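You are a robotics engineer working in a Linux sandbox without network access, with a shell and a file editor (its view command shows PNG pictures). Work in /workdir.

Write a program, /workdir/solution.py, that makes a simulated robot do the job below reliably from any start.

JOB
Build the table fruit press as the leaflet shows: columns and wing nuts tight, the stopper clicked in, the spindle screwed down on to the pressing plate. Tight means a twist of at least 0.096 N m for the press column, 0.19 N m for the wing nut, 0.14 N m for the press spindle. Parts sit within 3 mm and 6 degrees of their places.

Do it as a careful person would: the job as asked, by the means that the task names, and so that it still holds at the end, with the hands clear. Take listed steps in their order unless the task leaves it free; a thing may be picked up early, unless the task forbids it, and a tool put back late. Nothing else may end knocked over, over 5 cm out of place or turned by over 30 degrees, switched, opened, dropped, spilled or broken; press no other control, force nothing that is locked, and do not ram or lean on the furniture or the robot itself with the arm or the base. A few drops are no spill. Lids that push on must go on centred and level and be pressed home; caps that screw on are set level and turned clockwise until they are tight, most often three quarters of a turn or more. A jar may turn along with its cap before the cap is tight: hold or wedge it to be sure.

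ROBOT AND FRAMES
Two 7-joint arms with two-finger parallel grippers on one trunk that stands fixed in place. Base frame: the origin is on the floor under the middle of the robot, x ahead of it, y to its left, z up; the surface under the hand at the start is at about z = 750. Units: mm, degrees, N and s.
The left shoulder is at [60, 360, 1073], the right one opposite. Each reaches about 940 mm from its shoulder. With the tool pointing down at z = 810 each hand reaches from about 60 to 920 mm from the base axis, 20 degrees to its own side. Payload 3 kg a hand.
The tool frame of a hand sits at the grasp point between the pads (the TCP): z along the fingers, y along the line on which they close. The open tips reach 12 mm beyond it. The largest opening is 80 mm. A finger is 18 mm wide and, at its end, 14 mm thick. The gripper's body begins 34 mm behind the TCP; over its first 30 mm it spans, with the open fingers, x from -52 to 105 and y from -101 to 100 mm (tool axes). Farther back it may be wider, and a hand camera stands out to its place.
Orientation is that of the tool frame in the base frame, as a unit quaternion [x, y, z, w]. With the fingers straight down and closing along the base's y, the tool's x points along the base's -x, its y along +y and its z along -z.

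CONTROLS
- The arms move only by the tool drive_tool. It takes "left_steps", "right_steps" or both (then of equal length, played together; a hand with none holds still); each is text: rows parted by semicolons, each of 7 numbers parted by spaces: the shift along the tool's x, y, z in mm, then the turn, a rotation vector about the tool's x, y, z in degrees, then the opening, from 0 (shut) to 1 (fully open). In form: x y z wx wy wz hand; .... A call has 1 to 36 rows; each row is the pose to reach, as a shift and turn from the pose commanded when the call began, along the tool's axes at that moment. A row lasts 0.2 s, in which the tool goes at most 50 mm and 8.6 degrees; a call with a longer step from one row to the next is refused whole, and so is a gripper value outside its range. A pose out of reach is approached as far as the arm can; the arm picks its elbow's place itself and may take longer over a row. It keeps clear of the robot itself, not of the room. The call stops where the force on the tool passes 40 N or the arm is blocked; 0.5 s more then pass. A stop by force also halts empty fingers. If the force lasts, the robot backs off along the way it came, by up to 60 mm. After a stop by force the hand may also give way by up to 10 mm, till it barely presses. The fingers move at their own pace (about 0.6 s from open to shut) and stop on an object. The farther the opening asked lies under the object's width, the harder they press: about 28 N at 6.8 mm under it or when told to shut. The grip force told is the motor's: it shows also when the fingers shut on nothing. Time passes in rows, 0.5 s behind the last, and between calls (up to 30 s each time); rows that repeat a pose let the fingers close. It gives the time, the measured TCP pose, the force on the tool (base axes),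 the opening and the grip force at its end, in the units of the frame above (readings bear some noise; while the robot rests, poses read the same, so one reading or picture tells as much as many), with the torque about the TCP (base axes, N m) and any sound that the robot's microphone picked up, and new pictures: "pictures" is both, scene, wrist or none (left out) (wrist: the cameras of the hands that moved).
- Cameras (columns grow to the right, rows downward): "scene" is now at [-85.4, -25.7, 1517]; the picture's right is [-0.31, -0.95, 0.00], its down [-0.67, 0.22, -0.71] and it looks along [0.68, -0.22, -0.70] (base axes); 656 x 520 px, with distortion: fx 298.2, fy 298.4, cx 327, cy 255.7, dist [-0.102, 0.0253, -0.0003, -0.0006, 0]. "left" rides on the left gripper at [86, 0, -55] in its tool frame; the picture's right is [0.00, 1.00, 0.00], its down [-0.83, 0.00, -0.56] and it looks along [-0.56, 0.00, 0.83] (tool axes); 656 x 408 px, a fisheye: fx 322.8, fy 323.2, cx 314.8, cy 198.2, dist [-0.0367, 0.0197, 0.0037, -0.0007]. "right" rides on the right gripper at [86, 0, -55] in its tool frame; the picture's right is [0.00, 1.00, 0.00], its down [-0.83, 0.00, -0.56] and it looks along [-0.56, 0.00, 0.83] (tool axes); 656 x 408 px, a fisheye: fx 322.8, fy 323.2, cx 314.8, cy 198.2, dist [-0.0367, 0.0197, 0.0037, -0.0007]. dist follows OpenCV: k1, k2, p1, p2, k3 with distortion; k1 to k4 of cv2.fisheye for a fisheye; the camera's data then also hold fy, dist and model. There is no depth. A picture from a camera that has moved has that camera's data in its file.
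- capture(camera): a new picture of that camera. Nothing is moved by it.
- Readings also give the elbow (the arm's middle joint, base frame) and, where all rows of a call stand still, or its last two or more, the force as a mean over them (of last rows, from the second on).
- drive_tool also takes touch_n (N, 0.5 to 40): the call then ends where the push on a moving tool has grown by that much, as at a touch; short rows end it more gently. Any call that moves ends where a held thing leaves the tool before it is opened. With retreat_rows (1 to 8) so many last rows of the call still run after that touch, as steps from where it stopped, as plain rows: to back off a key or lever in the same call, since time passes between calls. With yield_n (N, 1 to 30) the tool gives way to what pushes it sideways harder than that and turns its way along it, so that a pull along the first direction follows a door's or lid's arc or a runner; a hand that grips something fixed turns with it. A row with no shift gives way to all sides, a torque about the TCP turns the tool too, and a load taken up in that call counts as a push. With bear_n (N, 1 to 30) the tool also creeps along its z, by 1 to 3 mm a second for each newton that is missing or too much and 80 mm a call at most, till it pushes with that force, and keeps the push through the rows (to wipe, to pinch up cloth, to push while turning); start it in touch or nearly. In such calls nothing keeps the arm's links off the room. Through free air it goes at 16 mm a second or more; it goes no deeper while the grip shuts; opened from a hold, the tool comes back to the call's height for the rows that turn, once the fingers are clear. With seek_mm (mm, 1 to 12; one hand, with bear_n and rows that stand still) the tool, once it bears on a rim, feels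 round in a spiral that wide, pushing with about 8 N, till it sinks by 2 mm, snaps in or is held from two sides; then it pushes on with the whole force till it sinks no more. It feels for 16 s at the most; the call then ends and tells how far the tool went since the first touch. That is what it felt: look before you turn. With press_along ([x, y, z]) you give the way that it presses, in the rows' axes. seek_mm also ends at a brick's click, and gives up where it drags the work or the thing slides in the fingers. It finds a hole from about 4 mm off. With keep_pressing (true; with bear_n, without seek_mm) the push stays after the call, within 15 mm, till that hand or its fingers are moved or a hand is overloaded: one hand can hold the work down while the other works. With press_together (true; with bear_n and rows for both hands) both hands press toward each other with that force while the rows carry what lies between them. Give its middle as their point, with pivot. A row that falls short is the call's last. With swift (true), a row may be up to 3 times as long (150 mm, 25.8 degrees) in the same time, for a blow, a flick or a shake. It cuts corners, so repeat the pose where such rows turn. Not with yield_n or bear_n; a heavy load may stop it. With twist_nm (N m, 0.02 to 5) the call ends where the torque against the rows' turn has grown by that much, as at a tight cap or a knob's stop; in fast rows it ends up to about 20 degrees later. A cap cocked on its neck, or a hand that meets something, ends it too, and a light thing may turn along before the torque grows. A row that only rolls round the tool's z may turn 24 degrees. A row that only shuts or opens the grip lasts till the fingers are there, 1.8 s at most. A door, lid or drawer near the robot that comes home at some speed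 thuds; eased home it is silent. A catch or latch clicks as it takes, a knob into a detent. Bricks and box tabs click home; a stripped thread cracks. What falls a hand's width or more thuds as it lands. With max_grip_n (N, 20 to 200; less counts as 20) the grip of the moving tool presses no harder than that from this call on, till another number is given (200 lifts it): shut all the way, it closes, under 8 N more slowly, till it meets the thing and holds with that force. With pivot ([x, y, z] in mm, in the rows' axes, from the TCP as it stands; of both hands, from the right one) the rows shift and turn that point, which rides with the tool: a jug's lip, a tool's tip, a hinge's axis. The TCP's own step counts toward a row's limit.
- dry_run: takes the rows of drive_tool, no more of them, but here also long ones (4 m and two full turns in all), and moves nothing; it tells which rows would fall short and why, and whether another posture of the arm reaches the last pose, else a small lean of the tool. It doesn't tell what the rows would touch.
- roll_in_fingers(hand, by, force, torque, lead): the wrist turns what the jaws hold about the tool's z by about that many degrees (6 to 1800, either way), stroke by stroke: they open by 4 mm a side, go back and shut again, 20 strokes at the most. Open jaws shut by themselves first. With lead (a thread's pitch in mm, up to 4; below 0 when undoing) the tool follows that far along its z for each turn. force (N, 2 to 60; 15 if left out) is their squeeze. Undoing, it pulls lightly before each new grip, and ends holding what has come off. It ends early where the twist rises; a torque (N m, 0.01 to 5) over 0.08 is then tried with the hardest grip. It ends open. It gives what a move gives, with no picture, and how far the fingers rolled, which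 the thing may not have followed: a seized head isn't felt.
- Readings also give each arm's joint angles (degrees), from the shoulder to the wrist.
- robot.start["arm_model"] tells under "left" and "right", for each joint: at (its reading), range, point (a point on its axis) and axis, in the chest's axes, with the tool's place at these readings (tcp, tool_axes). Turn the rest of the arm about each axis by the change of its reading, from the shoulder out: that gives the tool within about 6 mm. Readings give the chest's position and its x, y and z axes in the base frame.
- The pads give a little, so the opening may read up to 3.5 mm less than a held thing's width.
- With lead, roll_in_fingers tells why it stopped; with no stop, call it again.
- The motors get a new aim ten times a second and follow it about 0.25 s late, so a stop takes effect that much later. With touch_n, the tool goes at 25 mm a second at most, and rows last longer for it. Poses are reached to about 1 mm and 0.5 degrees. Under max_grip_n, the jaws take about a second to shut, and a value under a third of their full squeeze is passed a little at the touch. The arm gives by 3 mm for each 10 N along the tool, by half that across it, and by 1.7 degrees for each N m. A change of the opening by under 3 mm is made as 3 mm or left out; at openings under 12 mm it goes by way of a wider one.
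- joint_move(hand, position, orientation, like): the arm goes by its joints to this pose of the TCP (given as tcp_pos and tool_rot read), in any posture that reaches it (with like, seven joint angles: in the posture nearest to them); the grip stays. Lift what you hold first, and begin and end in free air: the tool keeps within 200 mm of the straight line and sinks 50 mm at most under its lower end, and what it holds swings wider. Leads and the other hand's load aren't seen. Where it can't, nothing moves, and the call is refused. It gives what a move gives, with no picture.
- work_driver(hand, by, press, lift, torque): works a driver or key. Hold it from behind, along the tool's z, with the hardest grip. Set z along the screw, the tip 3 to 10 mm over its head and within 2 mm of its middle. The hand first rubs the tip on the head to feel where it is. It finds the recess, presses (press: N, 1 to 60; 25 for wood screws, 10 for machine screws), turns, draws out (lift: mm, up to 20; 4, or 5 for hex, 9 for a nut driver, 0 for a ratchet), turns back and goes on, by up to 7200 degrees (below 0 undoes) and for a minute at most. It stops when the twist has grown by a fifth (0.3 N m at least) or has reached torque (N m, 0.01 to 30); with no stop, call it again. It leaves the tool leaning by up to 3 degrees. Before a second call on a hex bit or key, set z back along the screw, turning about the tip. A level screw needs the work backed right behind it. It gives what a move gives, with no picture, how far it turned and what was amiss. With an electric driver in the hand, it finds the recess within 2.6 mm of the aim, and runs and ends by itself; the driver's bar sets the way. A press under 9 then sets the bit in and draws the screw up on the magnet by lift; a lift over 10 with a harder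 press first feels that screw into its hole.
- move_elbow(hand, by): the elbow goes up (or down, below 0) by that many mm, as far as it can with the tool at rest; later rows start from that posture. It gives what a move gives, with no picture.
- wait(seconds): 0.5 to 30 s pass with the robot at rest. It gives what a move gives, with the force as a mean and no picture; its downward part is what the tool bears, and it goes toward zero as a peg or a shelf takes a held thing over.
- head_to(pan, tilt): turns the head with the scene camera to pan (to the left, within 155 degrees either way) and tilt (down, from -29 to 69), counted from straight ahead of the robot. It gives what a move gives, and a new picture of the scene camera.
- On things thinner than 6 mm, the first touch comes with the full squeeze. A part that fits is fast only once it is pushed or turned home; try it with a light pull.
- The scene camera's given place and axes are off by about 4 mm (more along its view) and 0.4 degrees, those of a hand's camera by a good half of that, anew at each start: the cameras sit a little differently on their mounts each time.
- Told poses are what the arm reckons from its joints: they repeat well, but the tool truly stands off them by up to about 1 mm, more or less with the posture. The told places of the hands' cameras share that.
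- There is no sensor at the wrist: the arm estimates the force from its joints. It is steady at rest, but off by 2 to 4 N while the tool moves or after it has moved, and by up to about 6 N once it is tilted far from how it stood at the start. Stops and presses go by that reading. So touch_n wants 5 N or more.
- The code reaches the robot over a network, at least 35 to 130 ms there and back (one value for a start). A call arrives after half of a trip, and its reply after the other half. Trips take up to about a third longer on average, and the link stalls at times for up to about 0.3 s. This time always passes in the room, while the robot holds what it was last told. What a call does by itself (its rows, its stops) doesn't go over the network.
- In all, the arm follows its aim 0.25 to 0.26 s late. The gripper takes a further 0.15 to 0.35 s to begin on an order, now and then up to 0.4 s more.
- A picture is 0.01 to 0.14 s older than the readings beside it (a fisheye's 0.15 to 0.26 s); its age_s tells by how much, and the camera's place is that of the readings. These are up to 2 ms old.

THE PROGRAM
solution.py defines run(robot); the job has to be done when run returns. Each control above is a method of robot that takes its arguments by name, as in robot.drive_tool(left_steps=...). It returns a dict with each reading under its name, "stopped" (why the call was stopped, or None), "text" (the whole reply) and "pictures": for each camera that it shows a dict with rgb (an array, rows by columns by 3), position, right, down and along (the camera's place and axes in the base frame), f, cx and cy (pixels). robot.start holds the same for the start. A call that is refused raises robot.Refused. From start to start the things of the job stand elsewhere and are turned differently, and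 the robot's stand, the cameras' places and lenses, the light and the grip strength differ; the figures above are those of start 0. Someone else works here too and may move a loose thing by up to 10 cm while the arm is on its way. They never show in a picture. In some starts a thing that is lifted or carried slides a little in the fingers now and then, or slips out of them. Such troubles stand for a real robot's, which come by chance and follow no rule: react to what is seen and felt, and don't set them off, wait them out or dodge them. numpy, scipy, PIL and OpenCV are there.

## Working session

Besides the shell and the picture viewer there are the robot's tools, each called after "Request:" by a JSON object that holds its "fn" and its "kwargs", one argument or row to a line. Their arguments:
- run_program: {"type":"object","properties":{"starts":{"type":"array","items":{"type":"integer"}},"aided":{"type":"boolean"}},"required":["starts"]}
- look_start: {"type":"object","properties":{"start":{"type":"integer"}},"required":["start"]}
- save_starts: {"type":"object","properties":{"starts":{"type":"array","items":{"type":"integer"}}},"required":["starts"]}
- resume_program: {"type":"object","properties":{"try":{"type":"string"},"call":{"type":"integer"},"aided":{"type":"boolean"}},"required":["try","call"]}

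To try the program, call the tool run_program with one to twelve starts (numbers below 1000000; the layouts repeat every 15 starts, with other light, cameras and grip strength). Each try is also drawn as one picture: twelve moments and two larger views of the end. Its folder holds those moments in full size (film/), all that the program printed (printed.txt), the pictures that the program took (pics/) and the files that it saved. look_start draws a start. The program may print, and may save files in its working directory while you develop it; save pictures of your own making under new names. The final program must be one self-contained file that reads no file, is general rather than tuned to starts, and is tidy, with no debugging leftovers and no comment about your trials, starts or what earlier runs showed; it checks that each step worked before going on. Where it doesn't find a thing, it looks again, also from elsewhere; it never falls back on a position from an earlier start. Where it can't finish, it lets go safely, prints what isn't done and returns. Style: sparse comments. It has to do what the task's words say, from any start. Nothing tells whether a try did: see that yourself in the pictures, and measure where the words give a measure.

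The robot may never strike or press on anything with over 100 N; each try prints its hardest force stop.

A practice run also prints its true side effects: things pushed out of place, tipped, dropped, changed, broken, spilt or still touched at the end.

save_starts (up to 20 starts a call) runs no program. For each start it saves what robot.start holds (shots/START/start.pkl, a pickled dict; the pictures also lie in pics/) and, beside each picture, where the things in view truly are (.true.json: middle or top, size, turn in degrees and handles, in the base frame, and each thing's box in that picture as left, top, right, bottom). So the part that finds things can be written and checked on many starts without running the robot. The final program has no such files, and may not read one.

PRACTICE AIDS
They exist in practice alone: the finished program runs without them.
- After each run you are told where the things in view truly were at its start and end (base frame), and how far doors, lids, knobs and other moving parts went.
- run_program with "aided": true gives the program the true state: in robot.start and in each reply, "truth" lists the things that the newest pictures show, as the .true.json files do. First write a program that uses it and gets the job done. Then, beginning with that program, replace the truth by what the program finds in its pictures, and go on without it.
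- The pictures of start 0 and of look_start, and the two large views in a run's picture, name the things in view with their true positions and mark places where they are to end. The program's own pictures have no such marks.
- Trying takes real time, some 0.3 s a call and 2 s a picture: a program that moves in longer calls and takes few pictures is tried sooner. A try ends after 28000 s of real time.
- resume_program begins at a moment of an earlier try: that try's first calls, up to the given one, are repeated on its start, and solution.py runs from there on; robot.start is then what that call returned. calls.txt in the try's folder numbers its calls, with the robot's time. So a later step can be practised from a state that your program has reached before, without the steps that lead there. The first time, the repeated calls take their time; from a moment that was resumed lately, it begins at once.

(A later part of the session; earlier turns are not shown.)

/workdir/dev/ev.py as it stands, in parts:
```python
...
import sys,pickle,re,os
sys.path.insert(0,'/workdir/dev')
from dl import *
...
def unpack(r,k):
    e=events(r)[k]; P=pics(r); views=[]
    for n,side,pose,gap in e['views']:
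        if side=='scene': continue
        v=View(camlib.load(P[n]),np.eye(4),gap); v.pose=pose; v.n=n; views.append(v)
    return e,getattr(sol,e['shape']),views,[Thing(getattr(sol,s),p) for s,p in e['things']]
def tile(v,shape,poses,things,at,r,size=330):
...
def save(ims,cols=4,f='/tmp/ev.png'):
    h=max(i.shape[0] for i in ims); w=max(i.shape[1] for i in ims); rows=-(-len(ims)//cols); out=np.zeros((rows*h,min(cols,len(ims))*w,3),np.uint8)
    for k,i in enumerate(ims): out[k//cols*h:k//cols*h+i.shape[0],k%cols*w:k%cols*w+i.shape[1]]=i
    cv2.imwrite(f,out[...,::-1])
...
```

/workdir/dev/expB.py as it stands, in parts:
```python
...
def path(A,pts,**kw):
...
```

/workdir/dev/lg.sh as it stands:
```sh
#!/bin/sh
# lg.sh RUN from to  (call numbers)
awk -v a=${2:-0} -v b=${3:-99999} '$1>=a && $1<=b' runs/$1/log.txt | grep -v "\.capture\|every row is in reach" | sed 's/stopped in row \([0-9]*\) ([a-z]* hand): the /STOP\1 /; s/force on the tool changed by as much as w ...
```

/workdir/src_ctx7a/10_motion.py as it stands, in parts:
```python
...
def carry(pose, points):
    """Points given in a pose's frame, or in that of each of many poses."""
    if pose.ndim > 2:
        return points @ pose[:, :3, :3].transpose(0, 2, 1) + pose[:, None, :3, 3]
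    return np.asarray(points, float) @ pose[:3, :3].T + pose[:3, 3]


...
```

View /tmp/ev.png

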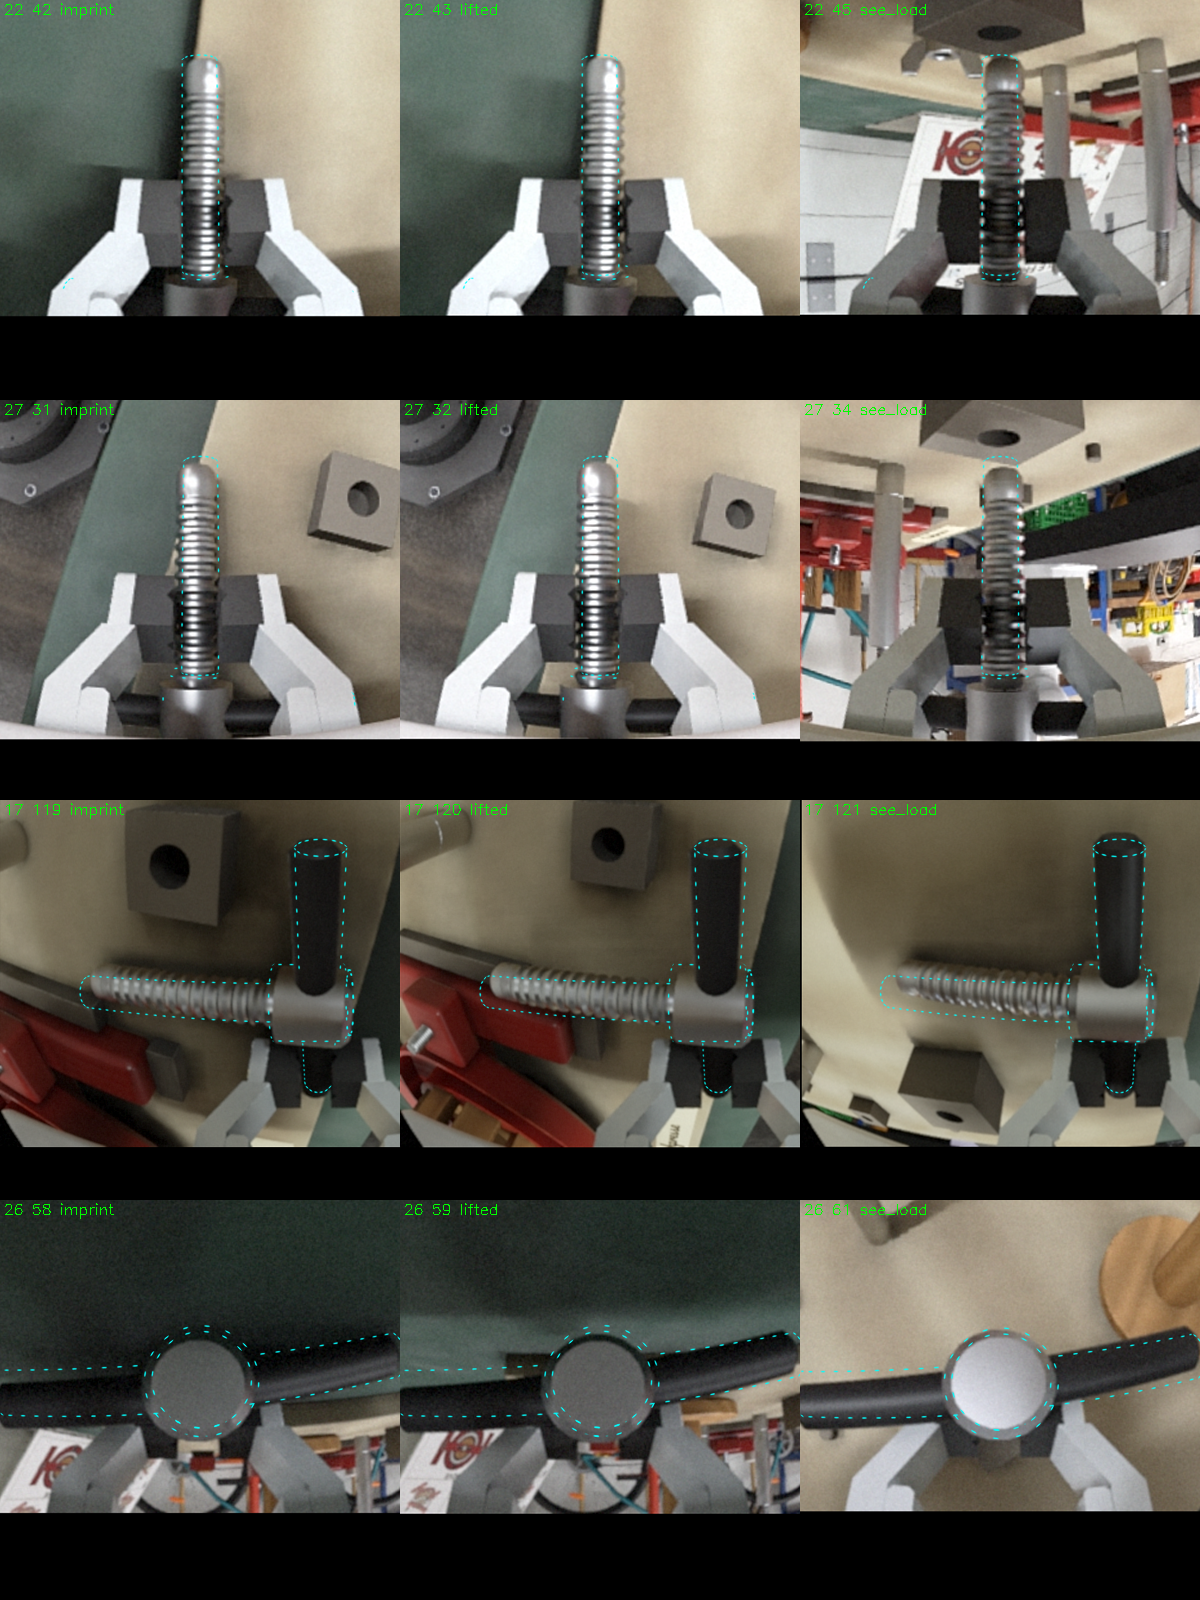

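```bash
cd /workdir && n=$(grep -n "> screw column" runs/014_start15/log.txt | head -1 | cut -d: -f2 | awk '{print $1}'); W=150 sh dev/lg.sh 014_start15 $((n-4)) $((n+24)); n=$(grep "> screw nut" runs/014_start25/log.txt | head -1 | awk '{print $1}'); W=150 sh dev/lg.sh 014_start25 $((n-5)) $((n+60))
```

```text
 67 93.4 .r travel/go n11 [630.1 -315.8 917.3] L0 Y45 g15.1 F [1 -1 -2] T-0.09 q [-36, 16, -51] 
 68 93.4 EV15 fit:see_load BASE 0.00 [629.5 -210.6 761.4] t0.0 y0 d[-0.3 -0.1 0 ] r[0 0 0] 
 68 93.4 EV16 see_load COLUMN 0.22 [629.4 -317 820.5] t0.5 y45 d[-0.9 -0.9 -0.3] r[-0.4 0.4 0 ] | est-true [-0.4 -0.5 -1 ] tilt 1
 68 93.4 > enter
 69 94.5 .r enter/align n1 [629.6 -315.1 910.6] L0 Y45 g15.1 F [1 0 -1] T-0.15 q [-35, 17, -52] 
 70 96.1 .r enter/feel n5 [630.1 -314.3 897.9] L0 Y45 g15.1 F [2 0 -2] T0.08 q [-34, 18, -53] STOP5 touch
 70 96.1 < enter True left -0.0
 70 96.1 > screw column
 71 98.4 .r screw/stroke n8 [629.6 -315.4 897.7] L0 Y-95 g15.1 F [0 0 0] T0.10 q [-57, 37, 74] 
 72 99.6 .r screw/fingers n2 [629.6 -315.4 897.6] L0 Y-96 g25.2 F [1 0 1] T0.12 q [-57, 37, 75] 
 73 100.7 .r screw/fingers n2 [629.6 -315.4 897.7] L0 Y-96 g25.2 F [1 1 1] T0.14 q [-57, 37, 75] 
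 74 103.9 .r screw/wind_back n13 [629.3 -315.4 897.8] L0 Y195 g25.2 F [1 -1 0] T-0.02 q [-8, 4, -193] 
 75 109.0 .r screw/stroke n18 [629.9 -314.6 897 ] L0 Y-96 g15.4 F [1 1 1] T-0.03 q [-57, 38, 74] 
 76 110.5 .r screw/fingers n2 [629.9 -314.6 897 ] L0 Y-96 g25.2 F [1 0 1] T-0.01 q [-57, 38, 74] 
 77 111.5 .r screw/fingers n2 [629.9 -314.6 897 ] L0 Y-96 g25.2 F [1 0 1] T-0.01 q [-57, 38, 74] 
 78 114.7 .r screw/wind_back n13 [629.7 -315.6 896.4] L0 Y195 g25.2 F [2 0 -1] T-0.08 q [-10, 5, -194] 
 79 120.6 .r screw/stroke n24 [629.4 -315 895.3] L0 Y-96 g15.4 F [2 2 -0] T-0.31 q [-57, 37, 75] 
 80 122.0 .r screw/fingers n2 [629.3 -316.2 895.5] L0 Y-96 g25.5 F [2 0 0] T-0.23 q [-57, 37, 74] 
 81 123.1 .r screw/fingers n2 [629.3 -316.1 895.4] L0 Y-96 g25.5 F [2 1 0] T-0.23 q [-57, 37, 74] 
 82 126.3 .r screw/wind_back n13 [630 -315.8 895.8] L0 Y195 g25.5 F [1 0 0] T-0.18 q [-8, 4, -193] 
 83 134.2 .r screw/stroke n24 [629.9 -315 894.6] L0 Y-96 g15.1 F [-1 2 -0] T-0.21 q [-57, 38, 74] 
 84 136.0 .r screw/fingers n2 [629.9 -315 894.6] L0 Y-96 g25.2 F [1 -2 -0] T-0.16 q [-57, 38, 74] 
 85 137.1 .r screw/fingers n2 [629.9 -315 894.6] L0 Y-96 g25.2 F [2 -1 -0] T-0.16 q [-57, 38, 74] 
 86 140.3 .r screw/wind_back n13 [629.9 -316.3 894.1] L0 Y195 g25.2 F [2 0 -0] T-0.14 q [-7, 4, -193] 
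 87 144.3 .r screw/stroke n24 [629.5 -315.7 894.6] L0 Y72 g15.1 F [1 0 0] T0.19 q [-27, 14, -77] STOP12 twist
 88 145.6 .r screw/stroke n3 [629.4 -315.7 894.6] L0 Y65 g15.4 F [1 -1 0] T0.24 q [-28, 14, -70] 
 89 147.0 .r screw/fingers n2 [629.4 -315.9 894.6] L0 Y65 g25.5 F [1 -1 -0] T0.05 q [-28, 14, -70] 
 90 148.5 .r screw/back_off n4 [629 -315.8 929.2] L0 Y65 g25.5 F [1 0 -1] T-0.03 q [-29, 11, -68] 
 90 148.5 > confirm column
 91 148.5 EV17 inspect COLUMN 0.37 [629.7 -315.8 797.7] t0.2 y65 d[0 -0.2 0.8] r[-0.1 0.2 0 ] | est-true [0 -0.7 -0.8] tilt 0
 91 148.5 < confirm True 
 91 148.5 real 688 cpu 42 MB 190
 91 148.5 > mount column
 91 148.5 > plan column
 92 148.5 LEG right c0.2 [679.9 -400.1 858.4] L0 Y60 -> seat[629.1 -105.6 898.4] L0 Y75 grip[0 0 97] w15.7 short0
 92 148.5 > pick column
 94 151.3 .r travel/go n8 [679.3 -400.6 892.6] L0 Y60 g28.4 F [2 0 0] T-0.03 q [-29, 19, -76] 
 219 303.4 .r travel/go n15 [633.3 -165.1 948.5] L0 Y61 g15.7 F [0 0 1] T0.21 q [25, -10, -34] 
 220 303.4 EV46 fit:see_load BASE 0.00 [632 -60.4 761.7] t0.0 y0 d[-0.2 -0.1 0 ] r[0 0 -0.4] 
 220 303.4 EV47 see_load NUT 0.21 [633.5 -164.6 935 ] t0.3 y61 d[0.1 0.2 0.3] r[0.1 0 0 ] 
 220 303.4 > enter
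 221 304.4 .r enter/align n1 [631.9 -165.6 941.3] L0 Y60 g15.7 F [-1 0 0] T0.12 q [25, -11, -33] 
 222 305.7 .r enter/feel n4 [632.1 -165.1 936.6] L0 Y60 g15.7 F [0 1 -1] T0.19 q [25, -12, -33] STOP4 touch
 223 309.9 .r enter/bear n4 [631.2 -165.3 932.8] L0 Y60 g15.7 F [2 0 1] T0.19 q [24, -12, -32] stopped in row 4 (right hand): it sank and bears again,
 223 309.9 < enter True left -0.4
 223 309.9 > screw nut
 224 311.7 .r screw/stroke n6 [631.3 -165.5 932.5] L0 Y-26 g15.7 F [0 0 0] T0.14 q [11, -5, 48] 
 225 313.1 .r screw/fingers n2 [631.3 -165.5 932.5] L0 Y-26 g44.8 F [0 0 0] T0.15 q [11, -5, 48] 
 226 314.1 .r screw/fingers n2 [631.3 -165.5 932.5] L0 Y-26 g44.8 F [0 0 0] T0.14 q [11, -5, 48] 
 227 316.2 .r screw/wind_back n8 [631.7 -166.3 933.4] L0 Y155 g44.8 F [0 0 -1] T0.09 q [39, -20, -122] 
 228 320.0 .r screw/stroke n13 [630.7 -165.5 932.8] L0 Y-26 g15.7 F [-1 1 0] T0.13 q [11, -4, 48] 
 229 321.4 .r screw/fingers n2 [630.7 -165.5 932.8] L0 Y-26 g44.8 F [-1 0 0] T0.13 q [11, -4, 48] 
 230 322.4 .r screw/fingers n2 [630.7 -165.5 932.7] L0 Y-26 g44.8 F [-1 0 0] T0.13 q [11, -4, 48] 
 231 324.6 .r screw/wind_back n8 [631.7 -165.3 932.9] L0 Y154 g44.8 F [0 0 0] T0.13 q [39, -20, -121] 
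 232 328.2 .r screw/stroke n13 [631.1 -165.2 932.4] L0 Y-26 g15.7 F [-2 -1 1] T0.08 q [10, -4, 48] 
 233 330.0 .r screw/fingers n2 [631.9 -165.3 932.3] L0 Y-26 g44.8 F [0 0 0] T0.16 q [10, -4, 47] 
 234 331.0 .r screw/fingers n2 [631.9 -165.3 932.4] L0 Y-26 g44.8 F [0 0 0] T0.15 q [10, -4, 47] 
 235 333.2 .r screw/wind_back n8 [632.3 -165.1 931.8] L0 Y154 g44.8 F [0 -1 -0] T0.00 q [38, -19, -122] 
 236 336.8 .r screw/stroke n13 [630.6 -164.9 930.9] L0 Y-27 g15.7 F [-7 0 1] T0.05 q [9, -4, 48] 
 237 338.6 .r screw/fingers n2 [630.5 -164.9 930.8] L0 Y-27 g44.8 F [-1 0 0] T0.05 q [9, -4, 48] 
 238 339.6 .r screw/fingers n2 [630.5 -164.9 930.9] L0 Y-27 g44.8 F [-1 0 0] T0.05 q [9, -4, 48] 
 239 341.8 .r screw/wind_back n8 [632.8 -164.9 931.3] L0 Y154 g44.8 F [-1 0 -0] T0.03 q [35, -18, -123] 
 240 345.4 .r screw/stroke n13 [630.3 -164.9 930.8] L0 Y-26 g15.7 F [-10 1 1] T0.06 q [7, -3, 47] 
 241 347.2 .r screw/fingers n2 [630.2 -164.9 930.8] L0 Y-27 g44.8 F [0 0 -0] T-0.07 q [7, -3, 47] 
 242 348.2 .r screw/fingers n2 [630.2 -164.9 930.8] L0 Y-27 g44.8 F [0 0 -0] T-0.08 q [7, -3, 47] 
 243 350.4 .r screw/wind_back n8 [634.3 -166.2 930.9] L0 Y154 g44.8 F [0 -1 0] T0.15 q [33, -16, -124] 
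 244 354.0 .r screw/stroke n13 [629.2 -164.1 930.4] L1 Y-26 g15.7 F [-14 0 4] T0.07 q [6, -2, 46] 
 244 354.0 PRINT nut: the hand was stopped while it turned
 245 355.8 .r free_hand/fingers n2 [629.9 -164.3 930.4] L0 Y-26 g29.7 F [-1 0 -0] T0.13 q [6, -2, 46] 
 246 357.2 .r free_hand/back_off n4 [634.2 -166.3 965.1] L0 Y-26 g29.7 F [0 -1 -0] T-0.05 q [6, -2, 46] 
 246 357.2 > confirm nut
 247 357.2 EV48 inspect NUT 0.35 [632.2 -165.4 916.6] t0.4 y-28 d[-0.1 0 -0.4] r[-0.1 -0.4 -1.7] 
 247 357.2 < confirm True 
 247 357.2 > screw_on nut
 249 359.6 .r travel/go n7 [632.6 -165 952.7] L0 Y-28 g44.8 F [0 0 1] T0.19 q [6, -2, 48] 
 250 361.2 .r screw_on/feel n5 [631.7 -165.8 930.9] L0 Y-28 g44.8 F [-1 0 0] T0.06 q [5, -2, 48] 
 250 361.2 > screw nut
 251 362.2 .r screw/fingers n2 [631.6 -165.8 930.8] L0 Y-28 g44.8 F [-1 0 0] T0.06 q [5, -2, 48] 
 252 364.4 .r screw/wind_back n8 [631.8 -166.1 931 ] L0 Y152 g44.8 F [0 -1 -1] T0.06 q [31, -15, -123] 
 253 368.0 .r screw/stroke n13 [631.1 -165.1 930.1] L0 Y-26 g15.7 F [-4 -2 2] T-0.04 q [4, -2, 46] 
 254 369.4 .r screw/fingers n2 [631.9 -165.3 930 ] L0 Y-26 g44.8 F [-1 0 1] T0.09 q [4, -2, 46] 
 255 370.4 .r screw/fingers n2 [631.9 -165.3 930.1] L0 Y-26 g44.8 F [-1 0 1] T0.09 q [4, -2, 46] 
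 256 372.6 .r screw/wind_back n8 [632 -165.7 929.9] L0 Y154 g44.8 F [-1 1 -0] T0.07 q [30, -15, -125] 
 257 376.2 .r screw/stroke n13 [631 -165 929.1] L0 Y-26 g15.7 F [-7 -2 1] T0.04 q [3, -1, 46] 
 258 377.8 .r screw/fingers n2 [630.9 -165 929.1] L0 Y-26 g44.8 F [-1 -1 -1] T0.00 q [3, -1, 46] 
 259 378.8 .r screw/fingers n2 [630.9 -165 929.1] L0 Y-26 g44.8 F [-1 -1 -1] T-0.01 q [3, -1, 46] 
 260 381.0 .r screw/wind_back n8 [633.4 -166.1 930.2] L0 Y154 g44.8 F [0 -1 0] T0.15 q [29, -15, -125] 
 261 384.6 .r screw/stroke n13 [629.8 -164.8 929 ] L0 Y-26 g15.7 F [-8 1 2] T0.11 q [3, -1, 46] 
 262 386.4 .r screw/fingers n2 [629.6 -164.7 929 ] L0 Y-27 g44.8 F [0 -1 1] T0.22 q [3, -1, 46] 
 263 387.4 .r screw/fingers n2 [629.6 -164.7 929 ] L0 Y-27 g44.8 F [0 -1 1] T0.23 q [3, -1, 46] 
 264 389.6 .r screw/wind_back n8 [634.4 -165.9 928.9] L0 Y154 g44.8 F [-1 0 -0] T0.04 q [29, -14, -125] 
 265 393.2 .r screw/stroke n13 [631.2 -165.4 928.4] L0 Y-26 g15.0 F [-11 1 3] T0.09 q [2, -1, 45] 
 266 395.0 .r screw/fingers n2 [631.1 -165.3 928.3] L0 Y-26 g45.1 F [0 0 -0] T0.06 q [2, -1, 45] 
 267 396.0 .r screw/fingers n2 [631.1 -165.3 928.4] L0 Y-26 g45.1 F [0 0 -0] T0.06 q [2, -1, 45] 
 268 398.3 .r screw/wind_back n8 [635.5 -166.4 928.6] L0 Y154 g45.1 F [0 0 1] T0.10 q [28, -14, -125] 
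 269 402.7 .r screw/stroke n17 [630.5 -164.7 928.4] L1 Y-26 g15.0 F [-15 -1 4] T0.05 q [2, 0, 45] 
 269 402.7 PRINT nut: the hand was stopped while it turned
 270 404.9 .r free_hand/fingers n2 [630.4 -164.7 928.4] L1 Y-26 g29.0 F [0 -1 0] T-0.02 q [2, 0, 45] 
 271 406.3 .r free_hand/back_off n4 [634.8 -166 963 ] L0 Y-27 g29.0 F [-1 0 -1] T0.01 q [2, 0, 45] 
 271 406.3 > confirm nut
 272 406.3 EV49 inspect NUT 0.37 [632.2 -165.4 914 ] t0.6 y-3 d[-0.1 0.1 -0.4] r[-0.3 -0.5 23.7] 
 272 406.3 < confirm True 
 272 406.3 > screw_on nut
 274 408.4 .r travel/go n6 [632.5 -165.6 950.2] L0 Y-2 g45.1 F [0 -1 -0] T0.15 q [5, -2, 22] 
 275 410.0 .r screw_on/feel n5 [632.3 -165.5 927.5] L0 Y-2 g45.1 F [-1 0 0] T0.19 q [5, -2, 22] 
 275 410.0 > screw nut
 276 412.4 .r screw/stroke n7 [632.2 -165.8 927.5] L0 Y-26 g15.7 F [0 -1 -0] T0.26 q [1, 0, 45] 
 277 413.8 .r screw/fingers n2 [632.2 -165.8 927.5] L0 Y-26 g44.8 F [0 0 -0] T0.28 q [1, 0, 45] 
 278 414.8 .r screw/fingers n2 [632.2 -165.8 927.5] L0 Y-26 g44.8 F [0 -1 -0] T0.28 q [1, 0, 45] 
 279 417.0 .r screw/wind_back n8 [633 -164.7 928.5] L0 Y154 g44.8 F [0 -1 1] T0.10 q [27, -14, -126] 
 280 421.4 .r screw/stroke n17 [630.7 -165 927.6] L0 Y-26 g15.7 F [-6 -3 2] T0.20 q [1, 0, 45] 
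 281 423.4 .r screw/fingers n2 [630.6 -165 927.6] L0 Y-26 g44.8 F [-1 -1 1] T0.16 q [1, 0, 45] 
 282 424.5 .r screw/fingers n2 [630.6 -165 927.6] L0 Y-26 g44.8 F [-1 -1 1] T0.16 q [1, 0, 45] 
 283 426.7 .r screw/wind_back n8 [633.7 -165.9 927.8] L0 Y154 g44.8 F [0 -1 1] T-0.02 q [27, -14, -126] 
```

```bash
cd /workdir && grep -E "EV[0-9]+ (find|take_stock) SPINDLE" runs/014_*/log.txt | sed 's/runs.014_start//; s/.log.txt://; s/  */ /g' | cut -c1-110; grep -h "EV[0-9]* fit:measure_base" runs/014_*/log.txt | awk 'NR%2==0' | sed 's/  */ /g' | cut -c1-80
```

```text
15 52 46.7 EV8 take_stock SPINDLE 0.34 [ 544.2 -596.3 767.1] t86.0 y-131 
15 276 465.2 EV46 find SPINDLE 0.39 [ 544.5 -596.5 772.8] t90.7 y-131 
15 311 509.0 EV53 find SPINDLE 0.51 [ 615.8 -517. 764.7] t1.0 y-145 
16 52 40.8 EV8 take_stock SPINDLE 0.20 [ 465.9 -469.6 751.4] t72.5 y155 
16 60 74.4 EV9 find SPINDLE 0.18 [ 474.8 -473.2 764.5] t86.0 y170 
16 69 87.0 EV10 find SPINDLE 0.19 [ 475. -473.2 762.9] t82.3 y170 
16 107 122.7 EV11 find SPINDLE 0.22 [ 471.6 -470.8 755.6] t76.8 y159 
16 115 141.2 EV12 find SPINDLE 0.24 [ 510.8 -394.2 763. ] t96.5 y-92 
16 124 151.6 EV13 find SPINDLE 0.16 [ 473. -469.8 757.2] t82.8 y165 
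16 162 183.2 EV14 find SPINDLE 0.29 [ 475.1 -470.2 752.5] t79.5 y165 
16 170 201.4 EV15 find SPINDLE 0.23 [ 476.6 -474.4 765.6] t86.1 y170 
17 52 45.7 EV8 take_stock SPINDLE 0.33 [ 574.2 -257.4 767.5] t85.9 y-81 
17 383 434.0 EV117 find SPINDLE 0.34 [ 574.4 -257.4 777.2] t93.8 y-81 
17 410 465.0 EV122 find SPINDLE 0.32 [ 677.4 -306. 767.6] t86.0 y-84 
17 419 479.4 EV123 find SPINDLE 0.34 [ 687.6 -420.2 767.7] t86.0 y-0 
17 457 509.4 EV124 find SPINDLE 0.33 [ 687.7 -420.1 767.7] t86.0 y-1 
19 52 45.8 EV8 take_stock SPINDLE 0.24 [ 520.7 -581.6 779.8] t107.5 y33 
19 60 84.7 EV9 find SPINDLE 0.24 [ 523.1 -578.5 773.6] t98.3 y34 
19 412 493.5 EV122 find SPINDLE 0.33 [ 522.4 -581.4 781.1] t105.9 y33 
20 52 46.2 EV8 take_stock SPINDLE 0.27 [ 857.9 -376. 767.5] t86.0 y121 
20 60 86.0 EV9 find SPINDLE 0.31 [ 857.2 -376.2 767.6] t86.0 y122 
20 129 198.7 EV26 find SPINDLE 0.26 [ 856.7 -376.1 767.6] t86.0 y122 
20 155 230.7 EV31 find SPINDLE 0.25 [ 611.7 -623.9 755.6] t86.1 y60 
22 52 42.6 EV8 take_stock SPINDLE 0.35 [ 816.1 -334.6 767.9] t86.9 y-173 
22 190 236.2 EV38 find SPINDLE 0.36 [ 815.3 -335.5 767.3] t86.3 y-173 
22 202 250.8 EV40 find SPINDLE 0.32 [ 817.3 -335.4 768.8] t87.7 y-172 
23 52 42.0 EV8 take_stock SPINDLE 0.32 [ 655.4 -453. 768.1] t86.0 y-168 
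23 305 518.9 EV46 find SPINDLE 0.34 [ 654.9 -453.7 767.8] t86.0 y-168 
25 52 45.6 EV8 take_stock SPINDLE 0.34 [ 529.1 -219.8 775.8] t102.9 y-104 
25 294 440.8 EV51 find SPINDLE 0.23 [ 528.4 -219.7 772.4] t99.5 y-104 
25 303 455.5 EV52 find SPINDLE 0.20 [ 528.3 -220.3 773.8] t101.1 y-105 
25 341 496.1 EV53 find SPINDLE 0.24 [ 530.5 -220. 773.8] t101.2 y-101 
25 349 519.6 EV54 find SPINDLE 0.21 [ 529.8 -209.6 767.1] t97.7 y-95 
26 52 42.3 EV8 take_stock SPINDLE 0.24 [ 860.5 -429.2 762.4] t81.7 y-102 
26 60 81.5 EV9 find SPINDLE 0.37 [ 860.2 -427.4 762.5] t81.6 y-100 
26 196 265.8 EV39 find SPINDLE 0.36 [ 860.9 -428.2 767.1] t86.0 y-100 
26 208 278.6 EV41 find SPINDLE 0.43 [ 860.4 -429.4 769.8] t88.2 y-100 
26 231 301.1 EV45 find SPINDLE 0.23 [ 894.3 -383.3 758.4] t80.4 y-83 
26 240 315.8 EV46 find SPINDLE 0.24 [ 893.2 -384.4 755.8] t78.5 y-83 
26 264 350.8 EV51 find SPINDLE 0.33 [ 754.4 -559.8 755.3] t86.2 y-2 
26 287 370.5 EV55 find SPINDLE 0.29 [ 775.6 -541.3 756.8] t87.6 y-0 
26 296 380.8 EV56 find SPINDLE 0.30 [ 776.2 -541.7 755.1] t86.1 y-1 
27 52 45.8 EV8 take_stock SPINDLE 0.32 [ 489.7 -251.5 766.8] t85.6 y17 
27 134 173.8 EV29 find SPINDLE 0.34 [ 489.3 -251.4 769.7] t88.3 y17 
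28 52 46.6 EV8 take_stock SPINDLE 0.34 [ 874. -134.3 767.6] t86.1 y-37 
28 129 172.9 EV28 find SPINDLE 0.38 [ 874.4 -134.4 767.6] t86.0 y-37 
28 155 200.1 EV33 find SPINDLE 0.36 [ 805.4 -319.9 767.6] t86.0 y0 
28 167 213.0 EV35 find SPINDLE 0.38 [ 805.2 -320. 767.6] t86.0 y0 
29 52 41.0 EV8 take_stock SPINDLE 0.33 [ 848.2 -318.7 767.4] t86.1 y-60 
 14 15.4 EV2 fit:measure_base BASE 0.00 [ 629.8 -210.5 761.4] t0.0 y0 d[-0.3 -0.
 14 13.5 EV2 fit:measure_base BASE 0.00 [629.7 -59.1 761.5] t0.0 y0 d[ 0. 0.1 -1
 14 14.7 EV2 fit:measure_base BASE 0.00 [ 631.9 -109.7 761.9] t0.0 y-0 d[-0.1 -0
 14 14.8 EV2 fit:measure_base BASE 0.00 [ 629.8 -210.8 761.7] t0.0 y-0 d[ 0.1 0.
 14 14.3 EV2 fit:measure_base BASE 0.00 [ 730.4 -157.9 761.8] t0.0 y0 d[-0. -0. 
 14 14.0 EV2 fit:measure_base BASE 0.00 [629.5 -60.1 761.2] t0.0 y0 d[-0.1 0.1 -
 14 14.2 EV2 fit:measure_base BASE 0.00 [ 629.8 -111. 762. ] t0.0 y0 d[ 0.1 0. -
 14 15.6 EV2 fit:measure_base BASE 0.00 [631.3 -59.6 761.7] t0.0 y0 d[ 0.5 0.3 -
 14 14.2 EV2 fit:measure_base BASE 0.00 [ 630.6 -109.4 761.4] t0.0 y0 d[-0.1 0. 
 14 15.1 EV2 fit:measure_base BASE 0.00 [629.1 -59.4 761.5] t0.0 y0 d[ 0.1 0.1 -
 14 15.0 EV2 fit:measure_base BASE 0.00 [680.8 -10. 761.8] t0.0 y0 d[ 0. 0.1 -0.
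 14 13.9 EV2 fit:measure_base BASE 0.00 [ 681.4 -159.3 761.5] t0.0 y0 d[-0. -0.1
```

```bash
cd /workdir && python3 dev/ev.py 014_start15 46:62:2 014_start17 117:62:2 014_start16 14:62:2 15:62:2 014_start25 51:62:2 53:62:2 014_start26 41:62:2 014_start19 122:62:2
```

```text
(no output)
```

View /tmp/ev.png

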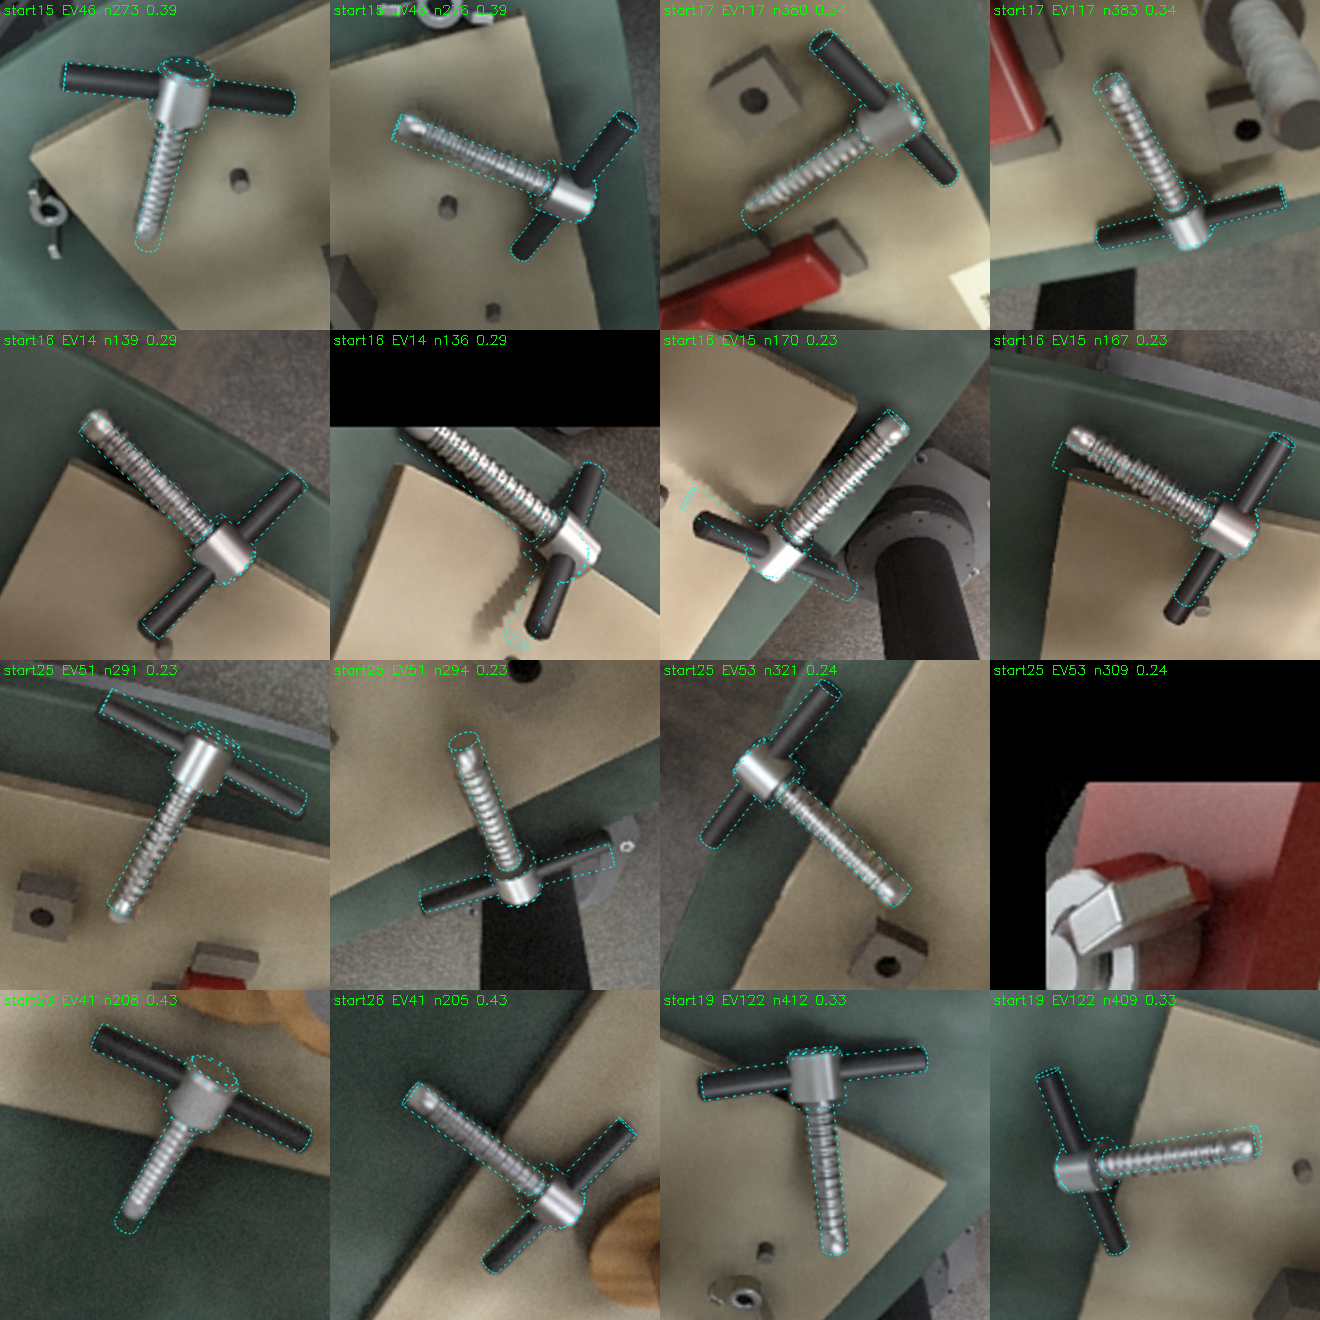

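```bash
cd /workdir && cat > /tmp/a.py <<'E'
import sys; sys.path.insert(0,'/workdir/dev')
from ev import *
ims=[]
for run,k,i in [('28',34,0),('17',118,0),('23',46,0),('28',28,1),('16',15,0),('16',15,1)]:
    e,shape,views,things=unpack('014_start'+run,k); v=views[i]; p=e['p1']
    ims.append(tile(v,shape,[(p,(0,255,255))] if run!='16' else [],[],carry(p,shape.middle),52,560)); cv2.putText(ims[-1],'%s %d %s'%(run,k,e['tag']),(3,14),0,.5,(0,255,0),1)
save(ims,3)
E
python3 /tmp/a.py; cat dev/dimfit.py | head -50
```

```text
from dl import *
def vis(v,shape,pose,others):
    e=shape.edges; eye=carry(inverse(pose),v.eye); s=eye-e[:,:3]
    one,two=(s*e[:,6:9]).sum(1)>0,(s*e[:,9:12]).sum(1)>0
    k=(one!=two)|(one&(e[:,12]>0)); P=carry(pose,e[:,:3]); k&=v.inside(v.project(P))
    b=v.blockers(others,carry(pose,shape.middle),shape.radius)
    k[k]=~pierced(P[k],v.eye,np.r_[shape.planes@inverse(pose),b]); return np.where(k)[0]
def dimfit(build,p,groups,others=[],sig=2,reaches=(5,4,3,3,2,2,2,2),spread=None):
    """groups: list of [pose, views, spread6]"""
    names=list(p); x0=np.array([p[n] for n in names],float); x=x0.copy(); n=len(x); G=len(groups)
    ch=np.zeros((G,6)); pri=np.r_[np.ones(n)/sig**2,np.concatenate([1/np.maximum(g[2],1e-4)**2 for g in groups])]
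    for reach in reaches:
        S=build(**dict(zip(names,x))); D=[]
        for i in range(n):
            for eps in (1e-3,-1e-3):
                y=x.copy(); y[i]+=eps; e=build(**dict(zip(names,y))).edges
                if len(e)==len(S.edges) and abs(e[:,:3]-S.edges[:,:3]).max()<.1: break
            else: e=S.edges
            D.append((e[:,:3]-S.edges[:,:3])/eps)
        Js,rs,ws=[],[],[]
        for gi,(pose0,views,_) in enumerate(groups):
            piv=frame(carry(pose0,S.middle)); pose=piv@nudge(ch[gi])@inverse(piv)@pose0
            for v in views:
                k=vis(v,S,pose,others)
                if not len(k): continue
                P=carry(pose,S.edges[k,:3]); T=S.edges[k,3:6]@pose[:3,:3].T
                uv,N,sc=v.across(P,T); off,cl=v.trace(uv,N,reach)
                pull=np.stack([((v.project(P+.1*a)-uv)*N).sum(1)*10 for a in np.eye(3)],1)
                J=np.zeros((len(k),n+6*G))
                for i in range(n): J[:,i]=((D[i][k]@pose[:3,:3].T)*pull).sum(1)
                J[:,n+6*gi:n+6*gi+3]=pull; J[:,n+6*gi+3:n+6*gi+6]=np.radians(np.cross(P-piv[:3,3]-ch[gi,:3],pull))
                Js.append(J); rs.append(off); ws.append(cl*np.minimum(S.edges[k,13]*sc/5,1))
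        J,r,w=map(np.concatenate,(Js,rs,ws)); st=np.zeros(n+6*G); cur=np.r_[x-x0,ch.ravel()]
        for _ in range(5):
            t=w/(1+((r-J@st)/(.3*reach))**2)**2; H=J.T*t@J+np.diag(pri); st=np.linalg.solve(H,J.T*t@r-pri*cur)
        x+=st[:n]; ch+=st[n:].reshape(G,6)
    sd=np.sqrt(np.diag(np.linalg.inv(H)))[:n]*.5
    print(' '.join('%s=%.2f(%.2f)'%(a,b,c) for a,b,c in zip(names,x,sd))); print(ch)
    poses=[]
    for gi,(pose0,_,_) in enumerate(groups):
        piv=frame(carry(pose0,S.middle)); poses.append(piv@nudge(ch[gi])@inverse(piv)@pose0)
    return build(**dict(zip(names,x))),poses
```

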